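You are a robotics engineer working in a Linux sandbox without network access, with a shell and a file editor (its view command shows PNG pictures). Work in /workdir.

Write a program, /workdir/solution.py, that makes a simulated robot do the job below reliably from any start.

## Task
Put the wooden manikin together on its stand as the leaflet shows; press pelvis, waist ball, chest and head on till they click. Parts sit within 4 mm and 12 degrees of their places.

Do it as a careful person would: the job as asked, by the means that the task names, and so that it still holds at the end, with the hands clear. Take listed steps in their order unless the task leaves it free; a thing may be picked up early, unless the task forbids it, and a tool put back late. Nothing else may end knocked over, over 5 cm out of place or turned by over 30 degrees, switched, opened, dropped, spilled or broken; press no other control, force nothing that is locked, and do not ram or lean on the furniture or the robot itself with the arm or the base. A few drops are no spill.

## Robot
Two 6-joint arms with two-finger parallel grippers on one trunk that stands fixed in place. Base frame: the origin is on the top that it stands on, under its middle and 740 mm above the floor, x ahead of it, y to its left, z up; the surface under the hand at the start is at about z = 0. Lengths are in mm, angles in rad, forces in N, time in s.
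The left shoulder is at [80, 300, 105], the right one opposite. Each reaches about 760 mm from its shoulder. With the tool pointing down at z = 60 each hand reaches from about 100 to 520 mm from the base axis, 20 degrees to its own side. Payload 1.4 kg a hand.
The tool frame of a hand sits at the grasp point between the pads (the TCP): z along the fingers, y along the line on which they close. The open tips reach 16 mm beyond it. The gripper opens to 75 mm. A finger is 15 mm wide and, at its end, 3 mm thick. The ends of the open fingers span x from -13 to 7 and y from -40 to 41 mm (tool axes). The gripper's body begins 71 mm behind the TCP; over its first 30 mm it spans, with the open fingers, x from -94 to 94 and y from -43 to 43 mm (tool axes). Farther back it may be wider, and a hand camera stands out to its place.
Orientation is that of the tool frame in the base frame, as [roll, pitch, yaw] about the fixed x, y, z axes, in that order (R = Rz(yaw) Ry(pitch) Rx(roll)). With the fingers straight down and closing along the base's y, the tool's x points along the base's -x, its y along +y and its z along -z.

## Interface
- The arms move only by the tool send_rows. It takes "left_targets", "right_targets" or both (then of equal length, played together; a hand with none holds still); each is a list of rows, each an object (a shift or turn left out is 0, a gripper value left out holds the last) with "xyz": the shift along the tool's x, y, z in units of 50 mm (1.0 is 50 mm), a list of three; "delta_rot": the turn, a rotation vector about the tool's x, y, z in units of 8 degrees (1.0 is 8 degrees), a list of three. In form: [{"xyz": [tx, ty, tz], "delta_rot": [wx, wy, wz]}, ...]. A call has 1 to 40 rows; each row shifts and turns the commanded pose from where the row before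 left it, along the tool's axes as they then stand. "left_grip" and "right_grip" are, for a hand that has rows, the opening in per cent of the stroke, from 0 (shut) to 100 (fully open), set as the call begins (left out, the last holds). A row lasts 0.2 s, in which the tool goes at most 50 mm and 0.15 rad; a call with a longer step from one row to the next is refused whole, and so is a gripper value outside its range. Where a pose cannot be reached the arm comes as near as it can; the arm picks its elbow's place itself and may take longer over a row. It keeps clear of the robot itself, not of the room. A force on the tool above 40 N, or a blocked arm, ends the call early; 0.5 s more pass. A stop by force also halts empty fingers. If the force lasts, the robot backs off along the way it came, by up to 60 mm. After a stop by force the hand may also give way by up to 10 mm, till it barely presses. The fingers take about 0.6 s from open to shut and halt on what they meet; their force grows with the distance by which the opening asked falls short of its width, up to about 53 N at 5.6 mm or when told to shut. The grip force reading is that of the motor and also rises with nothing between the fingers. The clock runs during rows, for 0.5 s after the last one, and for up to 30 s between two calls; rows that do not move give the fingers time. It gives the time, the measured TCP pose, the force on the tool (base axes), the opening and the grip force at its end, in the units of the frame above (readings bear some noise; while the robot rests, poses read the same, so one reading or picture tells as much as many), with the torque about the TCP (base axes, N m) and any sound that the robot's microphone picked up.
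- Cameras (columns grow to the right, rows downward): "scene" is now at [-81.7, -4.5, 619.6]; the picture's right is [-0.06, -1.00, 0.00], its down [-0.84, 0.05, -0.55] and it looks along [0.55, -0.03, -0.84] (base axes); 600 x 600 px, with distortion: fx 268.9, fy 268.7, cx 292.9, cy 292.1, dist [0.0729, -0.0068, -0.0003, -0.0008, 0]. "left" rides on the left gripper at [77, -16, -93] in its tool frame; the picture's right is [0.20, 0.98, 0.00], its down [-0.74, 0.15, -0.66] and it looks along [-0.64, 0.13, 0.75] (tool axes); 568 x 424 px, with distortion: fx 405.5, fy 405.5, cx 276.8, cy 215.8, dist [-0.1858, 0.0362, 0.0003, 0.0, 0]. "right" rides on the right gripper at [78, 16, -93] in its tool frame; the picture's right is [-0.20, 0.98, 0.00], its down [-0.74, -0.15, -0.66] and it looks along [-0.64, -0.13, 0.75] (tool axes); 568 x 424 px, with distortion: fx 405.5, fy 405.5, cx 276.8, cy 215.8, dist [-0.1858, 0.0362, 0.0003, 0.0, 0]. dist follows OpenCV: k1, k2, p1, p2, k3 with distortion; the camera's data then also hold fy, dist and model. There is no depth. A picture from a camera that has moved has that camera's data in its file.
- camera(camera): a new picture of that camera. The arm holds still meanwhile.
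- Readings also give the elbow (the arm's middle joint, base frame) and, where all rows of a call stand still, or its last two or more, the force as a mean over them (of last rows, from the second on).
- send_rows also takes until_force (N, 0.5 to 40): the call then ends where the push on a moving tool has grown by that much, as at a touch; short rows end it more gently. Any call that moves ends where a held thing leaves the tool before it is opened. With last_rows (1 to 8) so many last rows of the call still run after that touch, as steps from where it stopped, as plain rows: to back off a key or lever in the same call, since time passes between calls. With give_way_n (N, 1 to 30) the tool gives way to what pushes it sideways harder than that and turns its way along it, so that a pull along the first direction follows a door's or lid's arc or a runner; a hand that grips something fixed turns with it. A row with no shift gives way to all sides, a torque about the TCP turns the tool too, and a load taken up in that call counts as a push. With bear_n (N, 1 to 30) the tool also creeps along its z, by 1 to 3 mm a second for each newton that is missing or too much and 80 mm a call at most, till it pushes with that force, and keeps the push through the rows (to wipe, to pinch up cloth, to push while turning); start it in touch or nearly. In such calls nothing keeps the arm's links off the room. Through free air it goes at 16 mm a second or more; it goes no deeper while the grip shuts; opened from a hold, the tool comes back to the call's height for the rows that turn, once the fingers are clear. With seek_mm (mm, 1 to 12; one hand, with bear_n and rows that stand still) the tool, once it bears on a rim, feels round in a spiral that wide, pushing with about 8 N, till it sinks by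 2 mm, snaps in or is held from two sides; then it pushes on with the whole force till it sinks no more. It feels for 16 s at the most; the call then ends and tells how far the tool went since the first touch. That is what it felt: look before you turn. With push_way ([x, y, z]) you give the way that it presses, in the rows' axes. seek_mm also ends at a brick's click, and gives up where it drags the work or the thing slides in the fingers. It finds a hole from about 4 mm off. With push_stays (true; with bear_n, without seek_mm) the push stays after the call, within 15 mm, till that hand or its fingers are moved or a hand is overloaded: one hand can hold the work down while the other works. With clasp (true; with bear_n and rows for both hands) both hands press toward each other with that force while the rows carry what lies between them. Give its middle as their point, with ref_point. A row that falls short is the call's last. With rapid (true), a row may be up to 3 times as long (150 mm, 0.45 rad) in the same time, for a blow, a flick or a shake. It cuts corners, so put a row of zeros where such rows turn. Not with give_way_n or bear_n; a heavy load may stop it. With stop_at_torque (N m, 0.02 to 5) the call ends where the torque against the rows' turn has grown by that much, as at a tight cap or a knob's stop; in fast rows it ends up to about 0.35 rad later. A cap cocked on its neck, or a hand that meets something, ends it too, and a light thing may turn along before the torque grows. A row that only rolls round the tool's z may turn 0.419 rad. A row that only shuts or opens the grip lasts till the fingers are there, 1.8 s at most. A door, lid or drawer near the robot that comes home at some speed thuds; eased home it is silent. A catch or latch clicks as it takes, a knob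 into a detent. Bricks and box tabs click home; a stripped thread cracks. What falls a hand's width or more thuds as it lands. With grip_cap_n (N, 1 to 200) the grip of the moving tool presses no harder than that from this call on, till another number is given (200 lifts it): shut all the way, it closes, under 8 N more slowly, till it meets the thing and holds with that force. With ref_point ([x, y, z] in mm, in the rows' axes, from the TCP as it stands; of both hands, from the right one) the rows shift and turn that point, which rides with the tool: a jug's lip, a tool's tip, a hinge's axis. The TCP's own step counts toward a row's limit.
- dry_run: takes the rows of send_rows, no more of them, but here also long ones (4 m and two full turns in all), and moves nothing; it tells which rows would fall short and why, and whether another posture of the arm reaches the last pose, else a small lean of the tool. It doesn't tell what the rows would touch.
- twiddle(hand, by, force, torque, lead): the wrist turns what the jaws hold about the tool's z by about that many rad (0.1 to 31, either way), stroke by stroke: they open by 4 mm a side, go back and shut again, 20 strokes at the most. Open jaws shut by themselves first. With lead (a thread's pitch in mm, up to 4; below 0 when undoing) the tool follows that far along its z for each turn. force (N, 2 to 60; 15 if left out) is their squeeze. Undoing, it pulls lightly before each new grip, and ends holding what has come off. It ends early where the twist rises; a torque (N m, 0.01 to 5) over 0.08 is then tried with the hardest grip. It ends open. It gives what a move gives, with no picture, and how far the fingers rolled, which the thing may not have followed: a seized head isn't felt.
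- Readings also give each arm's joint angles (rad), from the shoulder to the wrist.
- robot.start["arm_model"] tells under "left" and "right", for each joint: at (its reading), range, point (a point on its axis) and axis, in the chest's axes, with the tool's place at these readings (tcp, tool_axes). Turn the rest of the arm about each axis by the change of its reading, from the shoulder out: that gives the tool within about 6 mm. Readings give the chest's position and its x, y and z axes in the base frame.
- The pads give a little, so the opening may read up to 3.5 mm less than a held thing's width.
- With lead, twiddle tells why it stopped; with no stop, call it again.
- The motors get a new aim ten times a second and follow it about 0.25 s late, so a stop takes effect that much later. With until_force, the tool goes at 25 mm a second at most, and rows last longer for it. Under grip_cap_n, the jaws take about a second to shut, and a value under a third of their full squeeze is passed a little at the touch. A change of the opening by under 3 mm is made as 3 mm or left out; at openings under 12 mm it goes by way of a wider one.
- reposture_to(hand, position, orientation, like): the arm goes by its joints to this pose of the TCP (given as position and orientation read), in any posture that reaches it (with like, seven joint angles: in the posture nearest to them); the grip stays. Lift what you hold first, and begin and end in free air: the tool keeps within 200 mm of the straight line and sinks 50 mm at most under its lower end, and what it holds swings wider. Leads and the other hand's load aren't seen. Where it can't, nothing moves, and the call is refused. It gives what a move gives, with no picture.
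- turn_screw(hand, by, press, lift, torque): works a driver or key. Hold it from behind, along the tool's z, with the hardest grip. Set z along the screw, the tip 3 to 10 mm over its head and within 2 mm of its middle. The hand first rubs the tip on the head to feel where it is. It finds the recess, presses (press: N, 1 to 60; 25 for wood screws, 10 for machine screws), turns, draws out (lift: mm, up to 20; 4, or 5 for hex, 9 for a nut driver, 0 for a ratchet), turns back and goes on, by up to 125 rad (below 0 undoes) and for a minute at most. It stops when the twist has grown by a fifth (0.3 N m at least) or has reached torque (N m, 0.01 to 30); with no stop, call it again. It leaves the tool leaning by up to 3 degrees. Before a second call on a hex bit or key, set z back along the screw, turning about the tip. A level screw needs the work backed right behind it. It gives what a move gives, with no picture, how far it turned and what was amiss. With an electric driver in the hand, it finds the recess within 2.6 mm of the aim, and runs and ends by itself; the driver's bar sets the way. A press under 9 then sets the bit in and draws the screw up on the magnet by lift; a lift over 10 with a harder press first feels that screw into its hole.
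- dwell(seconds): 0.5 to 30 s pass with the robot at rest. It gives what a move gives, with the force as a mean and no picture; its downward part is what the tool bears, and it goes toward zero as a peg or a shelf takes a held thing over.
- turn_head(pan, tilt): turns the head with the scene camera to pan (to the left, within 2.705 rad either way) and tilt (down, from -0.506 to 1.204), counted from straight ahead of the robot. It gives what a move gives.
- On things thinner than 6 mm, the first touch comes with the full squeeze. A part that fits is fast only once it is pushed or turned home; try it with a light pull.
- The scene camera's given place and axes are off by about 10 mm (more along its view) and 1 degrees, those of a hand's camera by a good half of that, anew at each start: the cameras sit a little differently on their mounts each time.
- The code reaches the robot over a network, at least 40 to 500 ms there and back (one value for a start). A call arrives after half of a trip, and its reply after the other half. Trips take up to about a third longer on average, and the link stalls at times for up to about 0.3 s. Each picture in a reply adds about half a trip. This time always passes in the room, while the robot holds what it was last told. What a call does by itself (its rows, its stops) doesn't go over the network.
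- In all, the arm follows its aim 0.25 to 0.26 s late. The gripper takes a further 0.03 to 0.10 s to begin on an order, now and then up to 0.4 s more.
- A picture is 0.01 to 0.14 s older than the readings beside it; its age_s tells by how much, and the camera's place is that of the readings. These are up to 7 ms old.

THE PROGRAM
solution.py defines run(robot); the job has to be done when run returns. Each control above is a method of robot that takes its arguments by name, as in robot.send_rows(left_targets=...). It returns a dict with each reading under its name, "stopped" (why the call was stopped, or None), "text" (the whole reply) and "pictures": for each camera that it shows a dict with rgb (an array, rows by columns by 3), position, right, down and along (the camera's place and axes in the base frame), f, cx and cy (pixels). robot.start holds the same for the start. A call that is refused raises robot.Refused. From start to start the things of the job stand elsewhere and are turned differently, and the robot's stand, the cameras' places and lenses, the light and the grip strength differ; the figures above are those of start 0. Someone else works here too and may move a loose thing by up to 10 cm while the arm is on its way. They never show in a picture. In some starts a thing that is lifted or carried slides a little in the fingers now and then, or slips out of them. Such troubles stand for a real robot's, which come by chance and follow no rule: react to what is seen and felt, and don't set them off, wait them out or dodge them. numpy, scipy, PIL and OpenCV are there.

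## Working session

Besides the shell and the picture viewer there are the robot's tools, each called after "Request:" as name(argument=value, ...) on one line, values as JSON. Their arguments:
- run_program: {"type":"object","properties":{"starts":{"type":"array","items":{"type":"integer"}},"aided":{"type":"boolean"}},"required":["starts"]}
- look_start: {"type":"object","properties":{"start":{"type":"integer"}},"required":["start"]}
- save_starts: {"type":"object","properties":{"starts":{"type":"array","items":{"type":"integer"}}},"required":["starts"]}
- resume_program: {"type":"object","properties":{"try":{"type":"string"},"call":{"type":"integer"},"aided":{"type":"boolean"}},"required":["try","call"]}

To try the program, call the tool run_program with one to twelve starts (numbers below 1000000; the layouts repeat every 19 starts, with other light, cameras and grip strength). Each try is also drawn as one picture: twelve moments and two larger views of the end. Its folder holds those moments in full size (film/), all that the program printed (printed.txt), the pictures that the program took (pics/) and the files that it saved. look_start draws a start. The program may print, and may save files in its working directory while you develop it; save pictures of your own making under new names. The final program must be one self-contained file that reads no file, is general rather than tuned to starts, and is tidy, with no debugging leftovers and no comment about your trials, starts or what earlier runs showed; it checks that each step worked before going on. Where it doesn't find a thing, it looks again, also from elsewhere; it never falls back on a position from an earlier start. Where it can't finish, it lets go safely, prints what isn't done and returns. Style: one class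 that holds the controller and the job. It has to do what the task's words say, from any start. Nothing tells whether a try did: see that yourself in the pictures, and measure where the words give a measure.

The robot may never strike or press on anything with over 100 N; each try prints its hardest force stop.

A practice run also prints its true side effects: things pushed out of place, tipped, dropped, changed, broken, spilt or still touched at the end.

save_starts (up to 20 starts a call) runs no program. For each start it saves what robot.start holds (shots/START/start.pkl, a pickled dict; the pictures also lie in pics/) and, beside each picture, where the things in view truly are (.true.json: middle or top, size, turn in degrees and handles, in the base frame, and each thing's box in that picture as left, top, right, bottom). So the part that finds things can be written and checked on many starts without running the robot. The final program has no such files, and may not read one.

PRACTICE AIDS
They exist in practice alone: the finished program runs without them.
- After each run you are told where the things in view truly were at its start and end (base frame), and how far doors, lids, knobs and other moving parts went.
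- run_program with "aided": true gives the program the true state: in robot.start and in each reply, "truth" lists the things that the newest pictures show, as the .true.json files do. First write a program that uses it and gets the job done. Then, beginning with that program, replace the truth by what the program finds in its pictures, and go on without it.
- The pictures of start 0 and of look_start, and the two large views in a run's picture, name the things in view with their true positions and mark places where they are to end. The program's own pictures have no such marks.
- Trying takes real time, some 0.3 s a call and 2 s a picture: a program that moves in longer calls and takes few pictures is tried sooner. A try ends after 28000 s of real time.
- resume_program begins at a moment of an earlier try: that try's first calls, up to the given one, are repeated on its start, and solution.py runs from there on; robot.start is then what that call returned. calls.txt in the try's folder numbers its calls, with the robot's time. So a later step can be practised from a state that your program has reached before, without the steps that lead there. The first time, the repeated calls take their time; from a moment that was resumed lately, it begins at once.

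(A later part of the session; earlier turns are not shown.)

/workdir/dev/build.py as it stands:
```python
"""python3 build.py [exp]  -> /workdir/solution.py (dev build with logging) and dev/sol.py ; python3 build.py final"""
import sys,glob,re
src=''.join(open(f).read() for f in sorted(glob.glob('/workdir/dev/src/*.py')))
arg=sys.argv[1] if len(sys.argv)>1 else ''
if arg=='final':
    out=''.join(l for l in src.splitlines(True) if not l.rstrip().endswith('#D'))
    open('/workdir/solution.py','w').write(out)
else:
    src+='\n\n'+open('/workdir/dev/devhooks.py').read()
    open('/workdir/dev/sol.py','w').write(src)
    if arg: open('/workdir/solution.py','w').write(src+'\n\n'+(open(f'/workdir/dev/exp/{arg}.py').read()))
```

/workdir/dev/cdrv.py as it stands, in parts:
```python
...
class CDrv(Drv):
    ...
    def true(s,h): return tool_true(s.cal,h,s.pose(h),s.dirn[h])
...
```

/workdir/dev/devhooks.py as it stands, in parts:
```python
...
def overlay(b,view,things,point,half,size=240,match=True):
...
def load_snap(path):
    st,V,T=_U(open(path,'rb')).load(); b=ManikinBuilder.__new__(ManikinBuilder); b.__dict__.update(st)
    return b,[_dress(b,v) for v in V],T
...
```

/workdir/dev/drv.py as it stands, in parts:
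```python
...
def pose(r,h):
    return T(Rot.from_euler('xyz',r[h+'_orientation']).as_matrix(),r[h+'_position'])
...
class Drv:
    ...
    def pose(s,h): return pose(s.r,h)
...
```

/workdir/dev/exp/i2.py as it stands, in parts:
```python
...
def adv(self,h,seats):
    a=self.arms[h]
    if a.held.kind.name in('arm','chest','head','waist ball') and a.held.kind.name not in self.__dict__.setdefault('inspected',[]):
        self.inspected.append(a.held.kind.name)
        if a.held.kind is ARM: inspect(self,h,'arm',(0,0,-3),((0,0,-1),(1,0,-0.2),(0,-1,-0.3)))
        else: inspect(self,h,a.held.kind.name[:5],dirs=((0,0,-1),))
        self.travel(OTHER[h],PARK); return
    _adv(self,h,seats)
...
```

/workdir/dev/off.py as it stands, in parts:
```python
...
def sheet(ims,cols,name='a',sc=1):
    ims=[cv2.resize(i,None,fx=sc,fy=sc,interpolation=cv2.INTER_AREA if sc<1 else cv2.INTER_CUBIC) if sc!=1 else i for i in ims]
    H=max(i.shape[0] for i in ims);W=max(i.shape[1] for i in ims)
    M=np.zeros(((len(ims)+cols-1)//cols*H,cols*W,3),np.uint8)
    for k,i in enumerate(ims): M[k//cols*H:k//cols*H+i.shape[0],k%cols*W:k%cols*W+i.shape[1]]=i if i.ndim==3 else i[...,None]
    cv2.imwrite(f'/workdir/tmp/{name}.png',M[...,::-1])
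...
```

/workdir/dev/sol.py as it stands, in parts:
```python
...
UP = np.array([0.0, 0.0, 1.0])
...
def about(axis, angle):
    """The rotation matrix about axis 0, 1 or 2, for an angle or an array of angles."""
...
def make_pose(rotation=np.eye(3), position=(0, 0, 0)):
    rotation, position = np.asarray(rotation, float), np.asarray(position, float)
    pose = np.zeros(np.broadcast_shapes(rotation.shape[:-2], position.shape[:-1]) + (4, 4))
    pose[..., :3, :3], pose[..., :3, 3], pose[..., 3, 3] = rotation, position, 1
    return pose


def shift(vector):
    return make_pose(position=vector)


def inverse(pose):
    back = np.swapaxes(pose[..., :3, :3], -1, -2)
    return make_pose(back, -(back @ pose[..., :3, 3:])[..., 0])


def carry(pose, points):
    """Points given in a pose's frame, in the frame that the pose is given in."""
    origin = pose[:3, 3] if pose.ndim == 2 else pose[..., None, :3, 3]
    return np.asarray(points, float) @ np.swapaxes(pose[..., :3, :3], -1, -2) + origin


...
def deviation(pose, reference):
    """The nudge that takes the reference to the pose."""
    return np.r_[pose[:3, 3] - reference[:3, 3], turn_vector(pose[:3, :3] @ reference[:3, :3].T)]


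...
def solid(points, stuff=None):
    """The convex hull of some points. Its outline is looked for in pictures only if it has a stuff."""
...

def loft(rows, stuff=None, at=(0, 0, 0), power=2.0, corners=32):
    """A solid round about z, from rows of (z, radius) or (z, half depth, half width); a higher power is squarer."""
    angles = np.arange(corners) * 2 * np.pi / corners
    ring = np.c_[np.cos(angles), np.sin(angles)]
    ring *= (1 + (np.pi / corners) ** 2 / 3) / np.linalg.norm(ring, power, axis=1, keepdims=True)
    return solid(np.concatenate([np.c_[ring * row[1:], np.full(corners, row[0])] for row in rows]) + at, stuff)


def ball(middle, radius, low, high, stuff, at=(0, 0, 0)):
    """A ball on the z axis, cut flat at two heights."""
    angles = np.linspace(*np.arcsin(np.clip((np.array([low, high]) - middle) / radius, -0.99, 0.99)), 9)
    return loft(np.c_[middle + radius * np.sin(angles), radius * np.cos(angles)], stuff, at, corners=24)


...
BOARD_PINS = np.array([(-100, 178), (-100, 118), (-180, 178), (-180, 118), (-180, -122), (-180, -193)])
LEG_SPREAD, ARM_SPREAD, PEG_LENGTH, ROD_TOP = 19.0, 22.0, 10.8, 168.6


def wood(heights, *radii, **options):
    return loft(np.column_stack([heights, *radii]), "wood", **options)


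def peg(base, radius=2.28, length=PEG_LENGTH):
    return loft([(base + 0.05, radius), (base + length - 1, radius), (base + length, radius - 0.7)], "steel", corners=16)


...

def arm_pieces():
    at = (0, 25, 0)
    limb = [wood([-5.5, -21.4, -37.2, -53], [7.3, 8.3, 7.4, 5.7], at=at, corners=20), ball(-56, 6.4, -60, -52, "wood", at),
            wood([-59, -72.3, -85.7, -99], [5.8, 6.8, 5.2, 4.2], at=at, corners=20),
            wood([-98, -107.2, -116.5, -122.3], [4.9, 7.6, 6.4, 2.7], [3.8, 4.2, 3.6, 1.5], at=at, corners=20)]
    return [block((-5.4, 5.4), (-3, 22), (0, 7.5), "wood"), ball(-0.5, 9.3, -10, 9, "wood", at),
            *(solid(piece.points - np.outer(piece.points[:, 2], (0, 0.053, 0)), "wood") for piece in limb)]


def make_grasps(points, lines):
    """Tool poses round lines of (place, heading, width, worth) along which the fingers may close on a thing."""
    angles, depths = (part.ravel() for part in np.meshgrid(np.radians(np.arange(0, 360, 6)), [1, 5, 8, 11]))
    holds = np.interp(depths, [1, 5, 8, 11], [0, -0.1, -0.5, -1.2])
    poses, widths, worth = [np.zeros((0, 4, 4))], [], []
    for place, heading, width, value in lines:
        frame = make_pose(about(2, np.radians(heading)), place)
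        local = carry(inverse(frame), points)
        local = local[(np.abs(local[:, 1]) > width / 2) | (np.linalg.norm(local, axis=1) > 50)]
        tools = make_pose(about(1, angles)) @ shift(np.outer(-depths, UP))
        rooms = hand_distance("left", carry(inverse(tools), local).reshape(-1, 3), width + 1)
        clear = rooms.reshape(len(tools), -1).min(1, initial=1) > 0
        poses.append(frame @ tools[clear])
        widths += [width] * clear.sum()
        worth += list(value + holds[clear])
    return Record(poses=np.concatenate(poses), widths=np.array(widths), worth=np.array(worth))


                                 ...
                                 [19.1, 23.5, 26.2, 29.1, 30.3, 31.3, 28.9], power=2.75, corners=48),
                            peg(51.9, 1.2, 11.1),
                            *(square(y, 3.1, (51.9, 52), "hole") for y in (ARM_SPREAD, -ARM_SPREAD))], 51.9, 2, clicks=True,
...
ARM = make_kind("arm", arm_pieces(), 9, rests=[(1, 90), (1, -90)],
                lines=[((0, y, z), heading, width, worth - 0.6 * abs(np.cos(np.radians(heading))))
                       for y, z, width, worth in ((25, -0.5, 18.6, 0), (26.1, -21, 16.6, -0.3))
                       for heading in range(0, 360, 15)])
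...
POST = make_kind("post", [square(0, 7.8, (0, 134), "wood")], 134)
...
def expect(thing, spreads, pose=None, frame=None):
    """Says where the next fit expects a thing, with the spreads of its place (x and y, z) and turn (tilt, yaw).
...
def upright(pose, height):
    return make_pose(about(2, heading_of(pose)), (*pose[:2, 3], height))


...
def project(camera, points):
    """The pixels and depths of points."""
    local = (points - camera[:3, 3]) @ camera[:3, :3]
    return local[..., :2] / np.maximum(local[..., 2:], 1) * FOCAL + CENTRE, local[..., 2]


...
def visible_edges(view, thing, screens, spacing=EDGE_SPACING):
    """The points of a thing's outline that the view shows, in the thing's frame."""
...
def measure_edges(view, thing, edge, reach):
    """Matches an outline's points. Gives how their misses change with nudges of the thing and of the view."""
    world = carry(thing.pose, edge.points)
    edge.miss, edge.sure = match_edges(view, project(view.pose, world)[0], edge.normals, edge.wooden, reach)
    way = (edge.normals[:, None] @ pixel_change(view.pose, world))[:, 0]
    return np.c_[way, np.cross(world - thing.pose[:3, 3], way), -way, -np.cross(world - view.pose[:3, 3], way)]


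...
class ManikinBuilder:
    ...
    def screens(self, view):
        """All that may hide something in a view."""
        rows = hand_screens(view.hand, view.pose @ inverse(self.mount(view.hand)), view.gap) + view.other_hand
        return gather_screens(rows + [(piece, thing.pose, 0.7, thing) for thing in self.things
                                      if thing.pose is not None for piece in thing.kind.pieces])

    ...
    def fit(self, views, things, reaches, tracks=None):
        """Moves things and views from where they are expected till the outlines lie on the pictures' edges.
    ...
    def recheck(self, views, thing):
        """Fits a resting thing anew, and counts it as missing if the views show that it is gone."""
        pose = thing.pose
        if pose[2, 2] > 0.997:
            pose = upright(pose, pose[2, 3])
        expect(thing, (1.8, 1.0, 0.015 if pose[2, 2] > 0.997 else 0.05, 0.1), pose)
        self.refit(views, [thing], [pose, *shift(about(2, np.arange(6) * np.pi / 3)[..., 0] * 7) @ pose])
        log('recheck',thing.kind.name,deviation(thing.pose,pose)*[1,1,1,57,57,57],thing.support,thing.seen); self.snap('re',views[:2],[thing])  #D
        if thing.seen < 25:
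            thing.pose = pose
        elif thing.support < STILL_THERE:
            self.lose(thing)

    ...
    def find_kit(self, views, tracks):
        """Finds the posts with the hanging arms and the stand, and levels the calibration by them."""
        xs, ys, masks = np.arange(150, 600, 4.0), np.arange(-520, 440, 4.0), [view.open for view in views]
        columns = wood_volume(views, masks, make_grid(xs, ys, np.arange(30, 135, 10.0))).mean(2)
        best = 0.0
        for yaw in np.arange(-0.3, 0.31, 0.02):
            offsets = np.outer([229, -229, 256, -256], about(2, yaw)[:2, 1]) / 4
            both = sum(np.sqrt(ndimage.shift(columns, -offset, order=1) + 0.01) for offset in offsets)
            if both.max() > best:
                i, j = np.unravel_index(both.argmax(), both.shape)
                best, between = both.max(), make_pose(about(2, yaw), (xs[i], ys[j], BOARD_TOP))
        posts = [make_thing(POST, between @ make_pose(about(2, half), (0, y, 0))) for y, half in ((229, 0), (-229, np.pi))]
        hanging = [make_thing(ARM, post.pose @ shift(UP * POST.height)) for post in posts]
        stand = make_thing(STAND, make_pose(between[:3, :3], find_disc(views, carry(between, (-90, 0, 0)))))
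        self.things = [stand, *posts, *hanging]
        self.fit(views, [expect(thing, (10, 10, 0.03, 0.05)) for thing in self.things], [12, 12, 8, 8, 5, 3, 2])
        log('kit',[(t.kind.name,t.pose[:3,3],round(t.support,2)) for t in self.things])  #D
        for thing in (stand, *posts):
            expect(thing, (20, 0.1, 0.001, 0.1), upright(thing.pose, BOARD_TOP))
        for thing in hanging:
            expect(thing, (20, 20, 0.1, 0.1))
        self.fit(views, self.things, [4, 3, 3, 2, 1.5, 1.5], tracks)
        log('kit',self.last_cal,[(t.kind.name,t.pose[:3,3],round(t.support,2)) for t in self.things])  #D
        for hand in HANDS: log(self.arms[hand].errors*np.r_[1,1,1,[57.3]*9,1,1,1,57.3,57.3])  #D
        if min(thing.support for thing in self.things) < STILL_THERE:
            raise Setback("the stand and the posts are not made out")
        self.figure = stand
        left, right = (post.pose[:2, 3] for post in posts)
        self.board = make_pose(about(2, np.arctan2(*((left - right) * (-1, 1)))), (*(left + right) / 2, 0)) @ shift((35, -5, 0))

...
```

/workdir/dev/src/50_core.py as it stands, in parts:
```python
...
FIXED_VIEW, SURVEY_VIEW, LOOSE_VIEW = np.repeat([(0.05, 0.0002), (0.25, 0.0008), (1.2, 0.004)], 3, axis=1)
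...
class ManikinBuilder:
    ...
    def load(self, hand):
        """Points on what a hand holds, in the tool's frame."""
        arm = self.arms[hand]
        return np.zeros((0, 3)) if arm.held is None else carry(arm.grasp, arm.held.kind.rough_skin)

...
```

View /workdir/tmp/a.png

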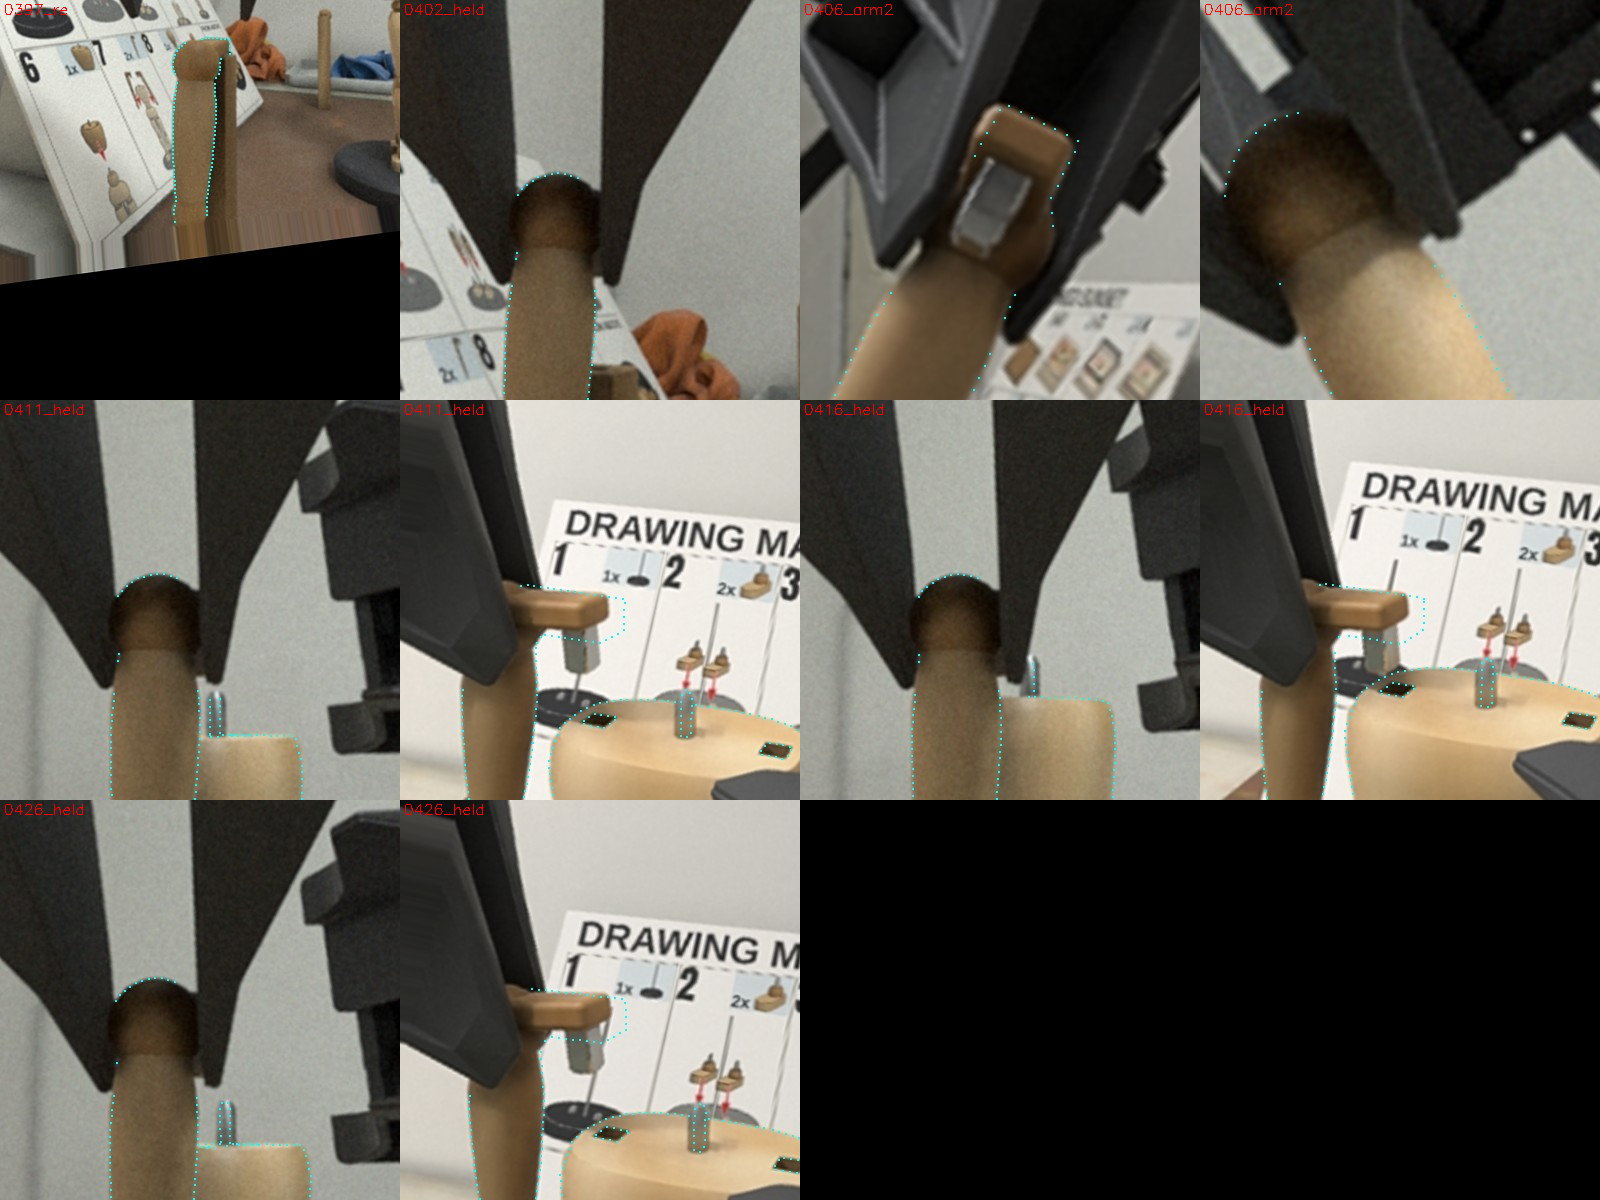

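```bash
cd /workdir/dev && cat t17.py; ls ../runs/021_start0 | head -30; python3 - <<'E'
import json,glob
f=sorted(glob.glob('/workdir/shots/0/pics/*scene*.true.json')+glob.glob('/workdir/shots/0/*scene*.true.json'))
print(f)
d=json.load(open(f[0]))
for t in (d if isinstance(d,list) else d.get('things',d)):
    print(json.dumps(t)[:330])
E
```

```text
from off import *
"""rectify the plane z=h of the part"""
ims=[]
for f in sorted(glob.glob(f'/workdir/runs/{sys.argv[1]}*/v_*{sys.argv[2]}*.pkl')):
    b,V,T=load_snap(f); v=V[0]; t=T[0]; half=float(sys.argv[3]); h=float(sys.argv[4]) if len(sys.argv)>4 else 0
    g=np.linspace(-half,half,501); X,Y=np.meshgrid(g,g); uv=project(v.pose,carry(t.pose,np.c_[X.ravel(),Y.ravel(),0*X.ravel()+h]))[0].reshape(501,501,2).astype(np.float32)
    im=cv2.remap(v.rgb,uv,None,cv2.INTER_CUBIC); im=(255*(im/255.)**0.6).astype(np.uint8)
    for a in range(-int(half),int(half)+1):
        for c in range(-int(half),int(half)+1):
            x,y=int(round((a+half)/half*250)),int(round((c+half)/half*250))
            if a==0 or c==0 or (a%5==0 and c%5==0): cv2.circle(im,(x,y),2 if a%5==0 and c%5==0 else 1,(0,255,255),-1)
    ims.append(im); print(f,carry(inverse(t.pose),v.pose[:3,3]),t.support)
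sheet(ims,4,sc=0.75)
calls.txt
ck_0000.pkl
ck_0056.pkl
ck_0064.pkl
ck_0073.pkl
ck_0081.pkl
ck_0101.pkl
ck_0110.pkl
ck_0118.pkl
ck_0128.pkl
ck_0147.pkl
ck_0155.pkl
ck_0176.pkl
ck_0186.pkl
ck_0206.pkl
ck_0215.pkl
ck_0236.pkl
ck_0245.pkl
ck_0277.pkl
ck_0284.pkl
ck_0315.pkl
ck_0325.pkl
ck_0330.pkl
ck_0356.pkl
ck_0365.pkl
ck_0370.pkl
ck_0394.pkl
ck_0402.pkl
ck_0407.pkl
ck_0498.pkl
['/workdir/shots/0/pics/000_scene.true.json']
{"name": "manikin foot", "centre": [224.0, 218.0, 25.0], "size": [19.0, 44.0, 31.0], "yaw": 157.0, "tilt": 0, "foot_top_z": [9.0, 40.0], "box": [189, 322, 208, 335]}
{"name": "manikin shin", "centre": [381.0, 49.0, 44.0], "size": [21.0, 21.0, 69.0], "yaw": -43.0, "tilt": 0, "foot_top_z": [9.0, 78.0], "box": [263, 257, 271, 276]}
{"name": "manikin thigh", "centre": [231.0, 35.0, 46.0], "size": [26.0, 26.0, 73.0], "yaw": -99.0, "tilt": 0, "foot_top_z": [9.0, 82.0], "box": [268, 307, 279, 326]}
{"name": "manikin foot", "centre": [468.0, 127.0, 25.0], "size": [19.0, 44.0, 31.0], "yaw": -140.0, "tilt": 0, "foot_top_z": [9.0, 40.0], "box": [233, 242, 249, 257]}
{"name": "manikin shin", "centre": [215.0, 95.0, 44.0], "size": [21.0, 21.0, 69.0], "yaw": -165.0, "tilt": 0, "foot_top_z": [9.0, 78.0], "box": [243, 316, 253, 333]}
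{"name": "manikin thigh", "centre": [221.0, -139.0, 46.0], "size": [26.0, 26.0, 73.0], "yaw": 63.0, "tilt": 0, "foot_top_z": [9.0, 82.0], "box": [342, 307, 354, 325]}
{"name": "manikin arm", "centre": [425.0, 211.0, 88.0], "size": [47.0, 19.0, 130.0], "yaw": 90.0, "tilt": 3, "foot_top_z": [22.0, 154.0], "box": [189, 225, 205, 263]}
{"name": "manikin arm", "centre": [425.0, -281.0, 88.0], "size": [47.0, 19.0, 130.0], "yaw": -90.0, "tilt": 3, "foot_top_z": [22.0, 154.0], "box": [390, 227, 402, 253]}
{"name": "manikin pelvis", "centre": [148.0, -69.0, 21.0], "size": [62.0, 38.0, 41.0], "yaw": -13.0, "tilt": 0, "foot_top_z": [0.0, 41.0], "box": [311, 339, 329, 366]}
{"name": "manikin waist ball", "centre": [307.0, -177.0, 26.0], "size": [30.0, 30.0, 33.0], "yaw": -152.0, "tilt": 0, "foot_top_z": [9.0, 42.0], "box": [349, 284, 362, 296]}
{"name": "manikin chest", "centre": [440.0, -23.0, 27.0], "size": [62.0, 38.0, 63.0], "yaw": 173.0, "tilt": 85, "foot_top_z": [3.0, 52.0], "box": [282, 242, 304, 262]}
{"name": "manikin head", "centre": [196.0, -292.0, 17.0], "size": [32.0, 32.0, 48.0], "yaw": -118.0, "tilt": 97, "foot_top_z": [-9.0, 42.0], "box": [404, 316, 419, 337]}
{"name": "folded orange t-shirt", "centre": [335.0, 432.0, 31.0], "size": [215.0, 244.0, 21.0], "yaw": -89.0, "tilt": 0, "foot_top_z": [21.0, 41.0], "box": [56, 254, 164, 335]}
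{"name": "folded orange t-shirt", "centre": [343.0, 437.0, 10.0], "size": [215.0, 244.0, 21.0], "yaw": -91.0, "tilt": 0, "foot_top_z": [-2.0, 22.0], "box": [122, 262, 166, 335]}
{"name": "blue towel", "centre": [329.0, -541.0, 27.0], "corners": [[244.0, -633.0, 50.0], [411.0, -596.0, 11.0], [429.0, -474.0, 9.0], [271.0, -449.0, 7.0]], "top_z": 74.0, "own_corners": [[376.0, -579.0, 7.0], [429.0, -474.0, 9.0], [271.0, -449.0, 7.0], [244.0, -633.0, 50.0]], "lies_open": 0.24, "box": [452, 240, 499, 300]}
{"name": "white tray", "centre": [370.0, -540.0, 13.0], "size": [220.0, 290.0, 25.0], "yaw": -90.0, "tilt": 0, "foot_top_z": [0.0, 25.0], "box": [430, 222, 510, 314]}
```

```bash
cd /workdir/dev && cat off.py | head -40; cat > t18.py <<'E'
from off import *
"""rectify a plane of the part: run file view axis value"""
def rect(v,t,axis,val,c,half=16,n=600):
    g=np.linspace(-half,half,n); A,B=np.meshgrid(g+c[0],-g+c[1]); P=np.zeros(A.shape+(3,)); o=[a for a in range(3) if a!=axis]
    P[...,o[0]]=A; P[...,o[1]]=B; P[...,axis]=val
    uv=project(v.pose,carry(t.pose,P.reshape(-1,3)))[0].reshape(n,n,2).astype(np.float32)
    im=cv2.remap(v.rgb,uv,None,cv2.INTER_CUBIC); im=(255*(im/255.)**0.7).astype(np.uint8)
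    for a in range(int(c[0]-half),int(c[0]+half)+1):
        for b in range(int(c[1]-half),int(c[1]+half)+1):
            x,y=int(round((a-c[0]+half)/half*n/2)),int(round((c[1]-b+half)/half*n/2))
            if a==0 or b==0 or (a%5==0 and b%5==0): cv2.circle(im,(x,y),2 if a%5==0 and b%5==0 else 1,(0,255,255),-1)
    print(carry(inverse(t.pose),v.pose[:3,3]),t.support)
    return im
if __name__=='__main__':
    R='/workdir/runs/021_start0/'
    ims=[]
    b,V,T=load_snap(R+'v_0411_held.pkl'); s=np.sign(carry(inverse(T[0].pose),V[1].pose[:3,3])[0])
    ims+=[rect(V[1],T[0],0,s*2.8,(8,0)),rect(V[1],T[0],0,s*5.4,(8,0))]
    b,V,T=load_snap(R+'v_0406_arm2.pkl')
    ims+=[rect(V[0],T[0],1,1,(0,0)),rect(V[0],T[0],2,3,(0,8))]
    sheet(ims,2)
E
export OMP_NUM_THREADS=1 OPENBLAS_NUM_THREADS=1; python3 t18.py
```

```text
"""offline helpers"""
import sys,pickle,json,glob,time
sys.path.insert(0,'/workdir/dev')
import sol
from sol import *
class Still:
    def __init__(s,n): s.start=pickle.load(open(f'/workdir/shots/{n%19}/start.pkl','rb'))
def raw_survey(n):
    return pickle.load(open(glob.glob(f'/workdir/runs/*_start{n}/survey.pkl')[0],'rb'))['views']
def truth(n):
    out={}
    for f in sorted(glob.glob(f'/workdir/shots/{n%19}/pics/*.true.json')):
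        for t in json.load(open(f))['things']:
            if 'manikin' in t['name']: out[(t['name'],tuple(t['centre']))]=t
    return list(out.values())
def sheet(ims,cols,name='a',sc=1):
    ims=[cv2.resize(i,None,fx=sc,fy=sc,interpolation=cv2.INTER_AREA if sc<1 else cv2.INTER_CUBIC) if sc!=1 else i for i in ims]
    H=max(i.shape[0] for i in ims);W=max(i.shape[1] for i in ims)
    M=np.zeros(((len(ims)+cols-1)//cols*H,cols*W,3),np.uint8)
    for k,i in enumerate(ims): M[k//cols*H:k//cols*H+i.shape[0],k%cols*W:k%cols*W+i.shape[1]]=i if i.ndim==3 else i[...,None]
    cv2.imwrite(f'/workdir/tmp/{name}.png',M[...,::-1])
def load_views(n):
    b=ManikinBuilder(Still(n)); V=[]
    for r in raw_survey(n):
        p=dict(rgb=r.rgb,f=r.focal[0],fy=r.focal[1],cx=r.centre[0],cy=r.centre[1],dist=r.dist,position=r.given[:3,3],right=r.given[:3,0],down=r.given[:3,1],along=r.given[:3,2])
        b.reading=dict(b.reading); b.reading[r.hand+'_position']=r.read_tool[:3,3]; b.reading[r.hand+'_orientation']=Rotation.from_matrix(r.read_tool[:3,:3]).as_euler('xyz'); b.arms[r.hand].play=r.play
        b.reading[r.hand+'_finger_gap']=r.gap
        V.append(b.make_view(r.hand,p)); V[-1].other_hand=[]
    return b,V
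def old_views(run):
    """the 90 picture runs"""
    L=[p for p in pickle.load(open(f'/workdir/runs/{run}/log.pkl','rb')) if p['cam']!='scene']
    b=ManikinBuilder(Still(int(run.split('start')[1]))); V=[]
    for i,p in enumerate(L):
        h=p['cam']; b.reading=p['r']
        k=[0,1,3,4,5,6]
        b.arms[h].play=p['dirn'][h] if 'dirn' in p else np.tanh((np.array(p['r'][h+'_joint angles'])-L[i-1]['r'][h+'_joint angles'])[k]/0.01)
        V.append(b.make_view(h,p)); V[-1].tag=p['tag']; V[-1].other_hand=[]
    return b,V
def save_state(b,V,name,**k):
[-143.32  -78.27   52.7 ] 0.5830062475445483
[-143.32  -78.27   52.7 ] 0.5830062475445483
[   2.55 -167.27  -51.87] 0.7292859579527214
[   2.55 -167.27  -51.87] 0.7292859579527214
```

View /workdir/tmp/a.png

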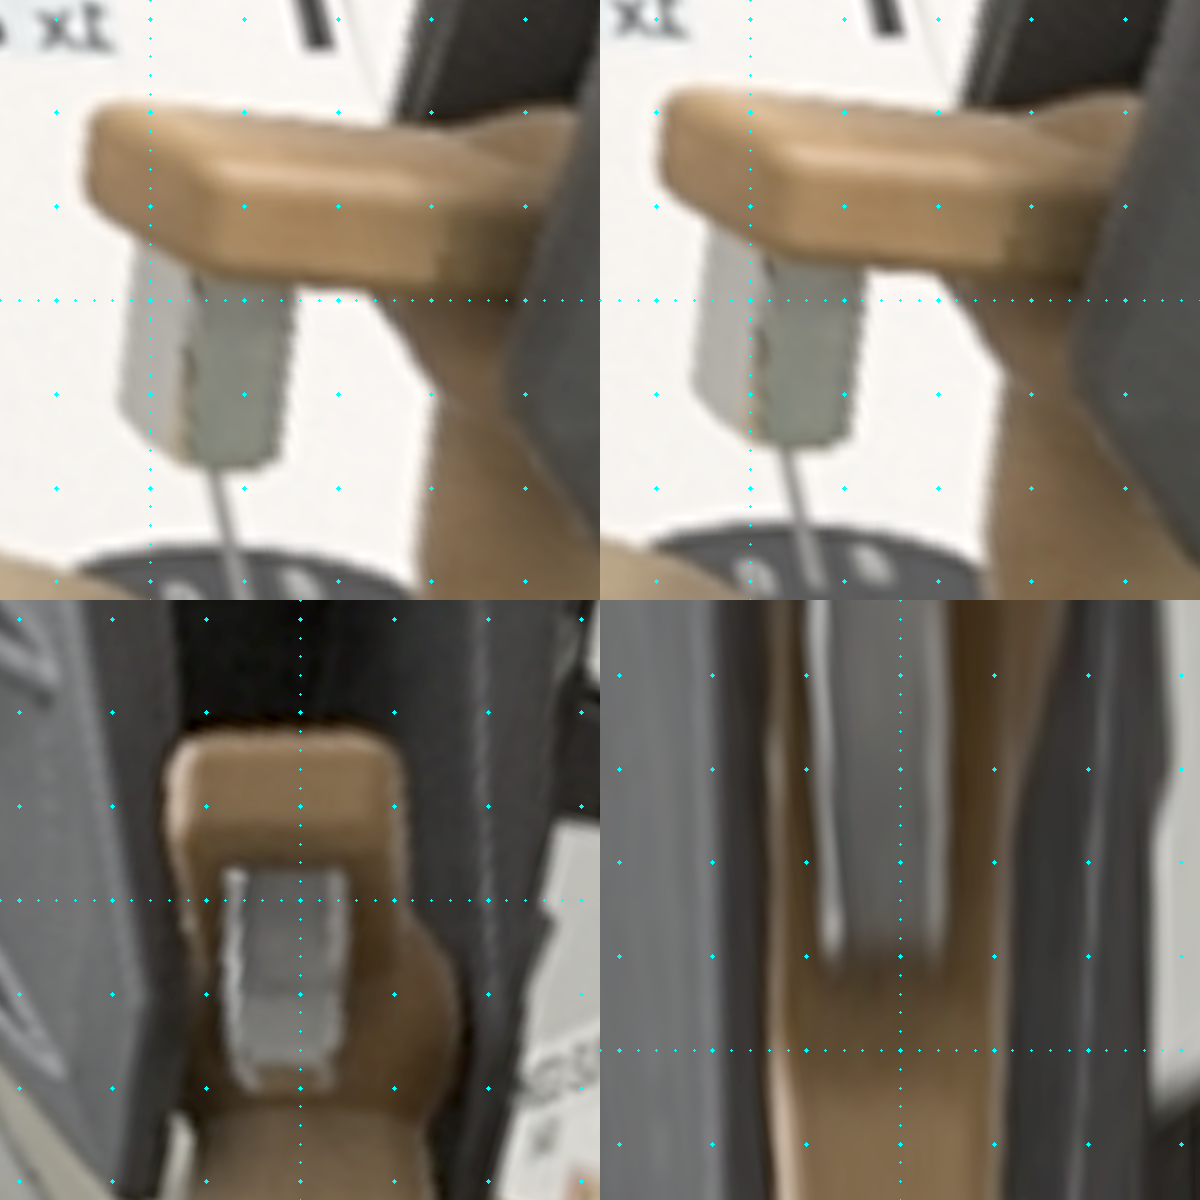

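```bash
cd /workdir/dev && cat > t19.py <<'E'
from off import *
from scipy.optimize import minimize
R='/workdir/runs/021_start0/'
def bevelled(xs,ys,zs,b,stuff):
    P=[]
    for k in range(3):
        r=[np.array(s,float)+(0 if i==k else np.array([b,-b])) for i,s in enumerate((xs,ys,zs))]; P+=list(product(*r))
    return solid(P,stuff)
def kind(pieces): 
    pts=np.concatenate([p.points for p in pieces]); m=(pts.min(0)+pts.max(0))/2
    return Record(name='x',pieces=pieces,middle=m,radius=np.linalg.norm(pts-m,axis=1).max(),wooden=np.array([p.stuff=='wood' for p in pieces]))
def limb():
    return [ball(0,9.3,-9.5,9.5,'wood'),wood([-5, -20.9, -36.7, -52.5], [7.3, 8.3, 7.4, 5.7], corners=20), ball(-55.5, 6.4, -59.5, -51.5, "wood"),
            wood([-58.5, -71.8, -85.2, -98.5], [5.8, 6.8, 5.2, 4.2],  corners=20),
            wood([-97.5, -106.7, -116, -121.8], [4.9, 7.6, 6.4, 2.7], [3.8, 4.2, 3.6, 1.5],  corners=20)]
L=limb()
def model(p):
    splay,yb,zb,px,py,pz,h,l=p
    T=make_pose(about(0,np.radians(splay)),(0,yb,zb))
    return kind([bevelled((-px,px),(-py,yb),(0,pz),0.8,'wood'),bevelled((-h,h),(-h,h),(-l,2),0.6,'steel')]+[Record(points=carry(T,q.points),planes=q.planes@inverse(T),stuff='wood',middle=carry(T,q.middle),radius=q.radius) for q in L]),T
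S=[]
for f in ['0406_arm2','0411_held','0416_held','0426_held','0439_held']:
    b,V,T=load_snap(R+f'v_{f}.pkl'); 
    for v in V: v.prior=v.pose; v.spread=FIXED_VIEW
    if 'arm2' in f: V=V[:1]
    S.append((b,V,T[0],T[0].pose@make_pose(about(0,0.053),(0,25,-0.5))))
def score(p,show=False):
    k,T=model(p); tot=0; ims=[]
    for b,V,t,limbpose in S[:5 if show else 3]:
        t.kind=k; expect(t,(1,1,0.03,0.06),limbpose@inverse(T)); b.fit(V,[t],[3,2,1.5,1.5])
        for v in V:
            e=visible_edges(v,t,b.screens(v),1.0); measure_edges(v,t,e,1.5); w=np.where(e.piece<2,3,1)
            tot+=(w*e.sure*np.minimum(e.miss**2,1.5)).sum()/(w*e.sure).sum()
            if show: ims.append(overlay(b,v,[t],carry(t.pose,(0,6,-3)),20,400))
        if show: print(t.support,deviation(t.pose,t.prior)*[1,1,1,57,57,57],'tilt',t.pose[:3,2])
    if show: sheet(ims[:8],4)
    return tot
p=np.array([8.5,20.3,0.5,6.1,4.2,6.2,3.0,10.0]); best=score(p); print(best)
for step in (0.8,0.4,0.2,0.2):
    for i in range(len(p)):
        for d in (1,-1):
            while True:
                q=p.copy(); q[i]+=d*step*(2 if i==0 else 1); s=score(q)
                if s<best-1e-3: p,best=q,s
                else: break
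    print(p,best)
score(p,True)
E
export OMP_NUM_THREADS=1 OPENBLAS_NUM_THREADS=1; time python3 t19.py
```

```text
2.0393960007613483
[ 6.9 20.3  0.5  6.1  4.2  6.2  3.  10.8] 1.9190235193906726
[ 6.9 20.3  0.5  6.5  3.8  6.2  3.  10.8] 1.8776625500575628
[ 6.9 20.5  0.7  6.3  4.2  6.2  3.  10.6] 1.7772987755703913
[ 6.9 20.5  0.7  6.3  4.2  6.2  3.  10.6] 1.7772987755703913
0.6743549821462204 [-0.52 -0.3   0.66 -0.7  -0.2  -1.4 ] tilt [0.52 0.14 0.84]
0.6359312392123407 [-0.36  0.23  1.45 -0.19  0.05 -1.1 ] tilt [0.01 0.06 1.  ]
0.6129200521831633 [-0.32  0.24  1.48 -0.26  0.15 -1.2 ] tilt [0.02 0.06 1.  ]
0.6391854330979873 [-0.02  0.23  1.44 -0.18  0.05 -0.2 ] tilt [0.  0.1 1. ]
0.6345029146900578 [-0.44  0.29  1.37 -0.25  0.3  -1.78] tilt [0.01 0.08 1.  ]
real	0m8.193s
user	0m7.932s
sys	0m0.260s
```

View /workdir/tmp/a.png

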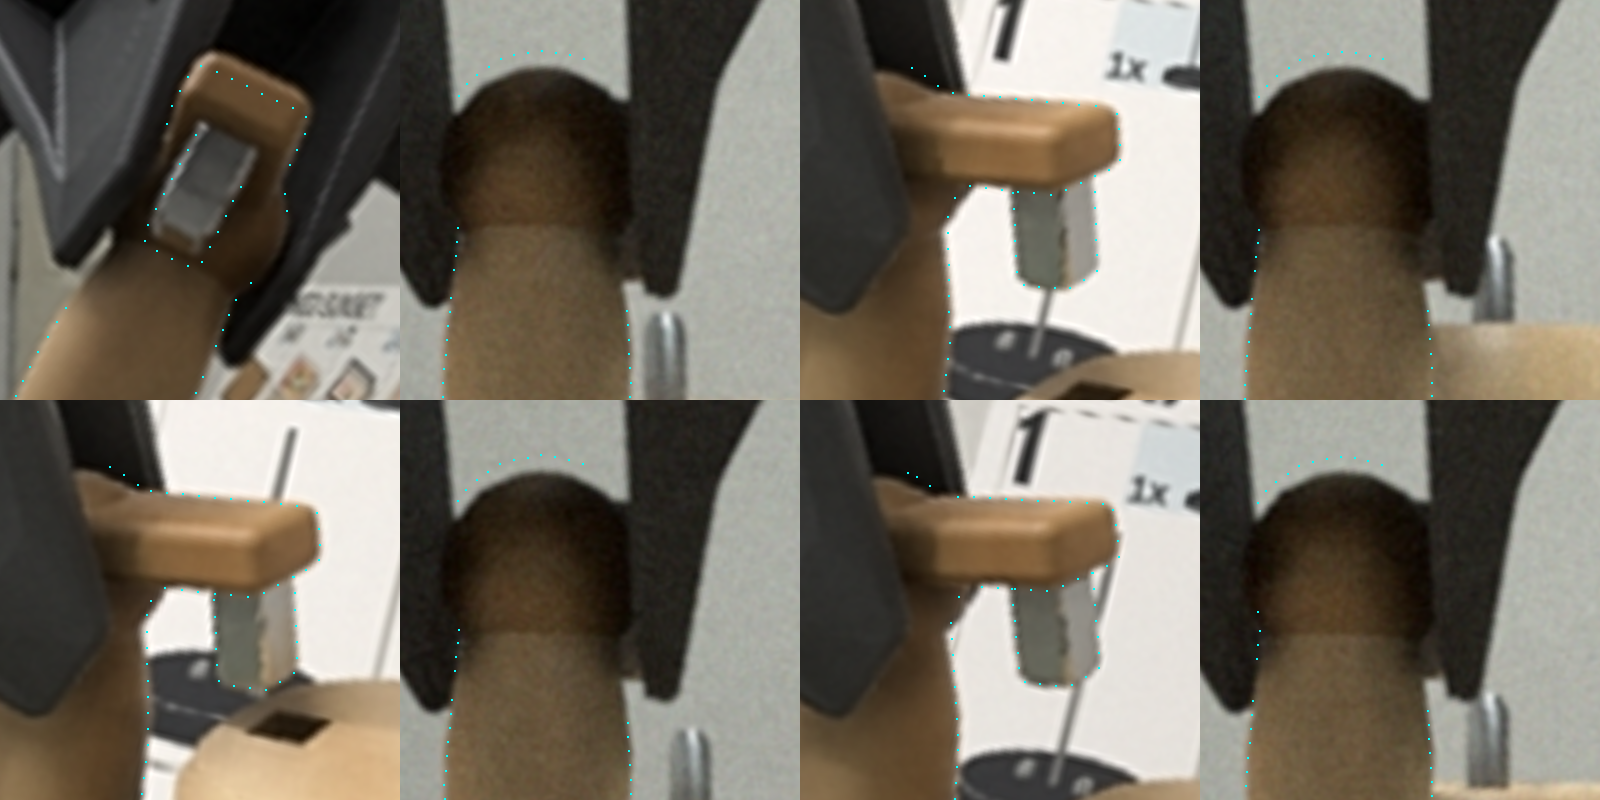

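```bash
cd /workdir/dev && python3 - <<'E'
s=open('t19.py').read()
s=s.replace("p=np.array([8.5,20.3,0.5,6.1,4.2,6.2,3.0,10.0])","p=np.array([7,20.5,-0.9,6.2,4.2,6.2,3.0,10.0,0,9.3,0])")
s=s.replace("splay,yb,zb,px,py,pz,h,l=p","splay,yb,zb,px,py,pz,h,l,dz,rb,dr=p; L=limb(dz,rb,dr)")
s=s.replace("def limb():","def limb(dz=0,rb=9.3,dr=0):").replace("ball(0,9.3,-9.5,9.5,'wood')","ball(0,rb,-12,12,'wood')").replace("corners=20)","corners=20,at=(0,0,dz))").replace('-51.5, "wood")','-51.5, "wood",(0,0,dz))').replace("[7.3, 8.3, 7.4, 5.7]","np.array([7.3, 8.3, 7.4, 5.7])+dr")
s=s.replace("tot+=(w*e.sure*np.minimum(e.miss**2,1.5)).sum()/(w*e.sure).sum()","tot+=1-(w*e.sure*np.exp(-0.5*(e.miss/0.7)**2)).sum()/(w).sum()").replace("e.piece<2","e.piece<3")
open('t19.py','w').write(s)
E
export OMP_NUM_THREADS=1 OPENBLAS_NUM_THREADS=1; time python3 t19.py
```

```text
1.9245061960866963
[ 7.  20.5 -0.9  6.2  4.2  6.2  3.  10.8  0.8  9.3  0. ] 1.811096929592055
[ 7.8 20.9 -0.9  6.2  4.2  6.2  3.  10.8  1.2  9.3  0. ] 1.7670371832898002
[ 7.8 20.9 -0.9  6.2  4.2  6.2  3.  10.8  1.2  9.3  0. ] 1.7670371832898002
[ 7.8 20.9 -0.9  6.2  4.2  6.2  3.  10.8  1.2  9.3  0. ] 1.7670371832898002
0.781286007352853 [-0.87 -0.71  0.55 -1.48  0.1  -1.76] tilt [0.53 0.17 0.83]
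0.6704945094447863 [-0.83  0.33 -0.22 -0.13  0.13 -2.33] tilt [0.01 0.07 1.  ]
0.6506098755493966 [-0.87  0.3  -0.15 -0.16  0.16 -2.48] tilt [0.02 0.07 1.  ]
0.6765645979328262 [-0.53  0.23 -0.22 -0.08  0.05 -1.54] tilt [0.   0.11 0.99]
0.6638445980475602 [-0.99  0.32 -0.26 -0.14  0.23 -3.  ] tilt [0.01 0.09 1.  ]
real	0m10.945s
user	0m10.643s
sys	0m0.296s
```

View /workdir/tmp/a.png

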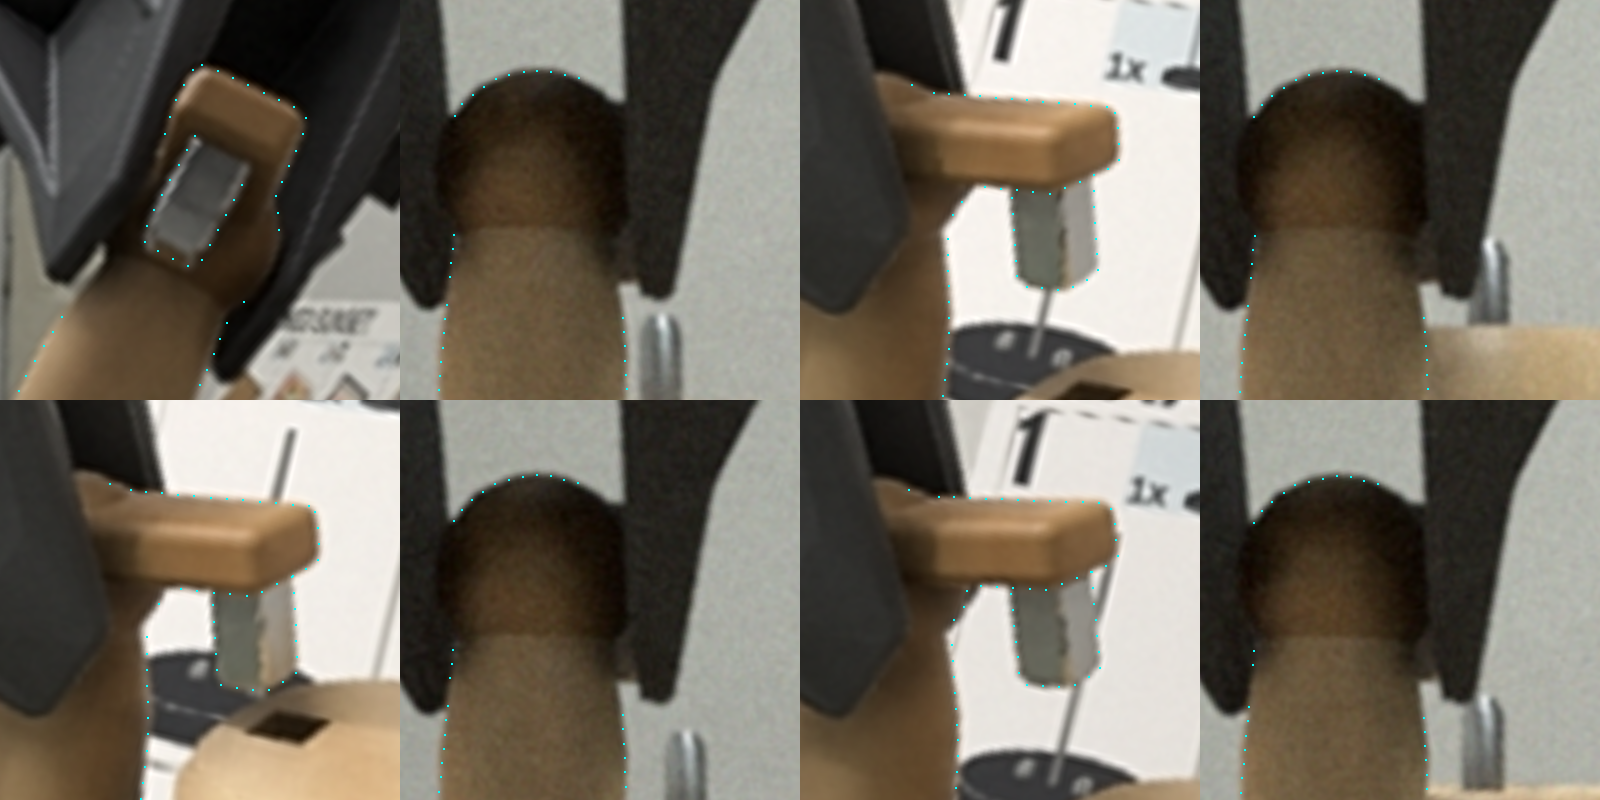

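```bash
cd /workdir/dev && python3 - <<'E'
import re
def sub(f,a,b,n=1):
    s=open(f).read(); assert s.count(a)>=1,(f,a); open(f,'w').write(s.replace(a,b) if n==0 else s.replace(a,b,n))
s=open('src/25_kinds.py').read()
i=s.index('def arm_pieces'); j=s.index('def make_grasps')
s=s[:i]+'''def arm_pieces():
    """A bridge with a square pin under it, and the limb that hangs from its end."""
    limb = [ball(0, 9.3, -10, 10, "wood"), wood([-4, -19.9, -35.7, -51.5], [7.3, 8.3, 7.4, 5.7], corners=20),
            ball(-54.5, 6.4, -58.5, -50.5, "wood"), wood([-57.5, -70.8, -84.2, -97.5], [5.8, 6.8, 5.2, 4.2], corners=20),
            wood([-96.5, -105.7, -115, -120.8], [4.9, 7.6, 6.4, 2.7], [3.8, 4.2, 3.6, 1.5], corners=20)]
    return [bevelled((-6.2, 6.2), (-4.2, 20.8), (0, 6.2), "wood"), bevelled((-3, 3), (-3, 3), (-10.5, 1), "steel"),
            *(solid(carry(LIMB, piece.points), "wood") for piece in limb)]


'''+s[j:]
s=s.replace('''def wood(heights''','''def wood(heights''').replace("LEG_SPREAD, ARM_SPREAD, PEG_LENGTH, ROD_TOP = 19.0, 22.0, 10.8, 168.6\n","LEG_SPREAD, ARM_SPREAD, PEG_LENGTH, ROD_TOP = 19.0, 22.0, 10.8, 168.6\nLIMB = make_pose(about(0, 0.128), (0, 20.8, -0.9))                # an arm's shoulder, from the top of its pin\nARM_DROOP = make_pose(about(0, -0.05), (0, 0, 0.3))               # how an arm hangs in the play of its pin\n")
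s=s.replace("peg(51.9, 1.2, 11.1)","peg(51.9)")
s=s.replace('''                lines=[((0, y, z), heading, width, worth - 0.6 * abs(np.cos(np.radians(heading))))
                       for y, z, width, worth in ((25, -0.5, 18.6, 0), (26.1, -21, 16.6, -0.3))''','''                lines=[(carry(LIMB, UP * z), heading, width, worth - 0.6 * abs(np.cos(np.radians(heading))))
                       for z, width, worth in ((0, 18.6, 0), (-20, 16.6, -0.3))''')
open('src/25_kinds.py','w').write(s)
sub('src/20_solids.py','''def loft(rows''','''def bevelled(xs, ys, zs, stuff, bevel=0.7):
    ends = np.array([xs, ys, zs])
    return solid([corner for face in np.eye(3) for corner in product(*ends + np.outer(1 - face, (bevel, -bevel)))], stuff)


def loft(rows''')
sub('src/60_seeing.py',"post.pose @ shift(UP * POST.height))","post.pose @ shift(UP * POST.height) @ ARM_DROOP)")
sub('src/60_seeing.py','''        pose = thing.pose
        if pose[2, 2] > 0.997:
            pose = upright(pose, pose[2, 3])
        expect(thing, (1.8, 1.0, 0.015 if pose[2, 2] > 0.997 else 0.05, 0.1), pose)''','''        stands = thing.pose[2, 2] > 0.997 and thing.kind is not ARM
        pose = upright(thing.pose, thing.pose[2, 3]) if stands else thing.pose
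        expect(thing, (1.8, 1.0, 0.015 if stands else 0.05, 0.1), pose)''')
E
cat > exp/i3.py <<'E'
exec(open('/workdir/dev/exp/i2.py').read().replace("in('arm','chest','head','waist ball')","in('head',)"))
_up=upgrade
def upgrade(b,fresh):
    _up(b,fresh)
    for t in b.things:
        if t.kind is ARM: t.pose=t.pose@make_pose(about(0,0.053),(0,25,-0.5))@inverse(LIMB)
E
python3 - <<'E'
s=open('/workdir/dev/exp/i2.py').read().replace("in('arm','chest','head','waist ball')","in('head',)")
s+='''
_up=upgrade
def upgrade(b,fresh):
    _up(b,fresh)
    for t in b.things:
        if t.kind is ARM: t.pose=t.pose@make_pose(about(0,0.053),(0,25,-0.5))@inverse(LIMB)
'''
open('/workdir/dev/exp/i3.py','w').write(s)
E
python3 build.py i3; echo /workdir/runs/021_start0/ck_0394.pkl > resume.txt; export OMP_NUM_THREADS=1; time python3 -c "
from sol import *
print(len(ARM.grasps.poses), ARM.points.min(0),ARM.points.max(0))"
```

```text
2213 [  -9.35   -4.2  -120.9 ] [ 9.35 39.08  8.4 ]
real	0m2.902s
user	0m2.616s
sys	0m0.277s
```

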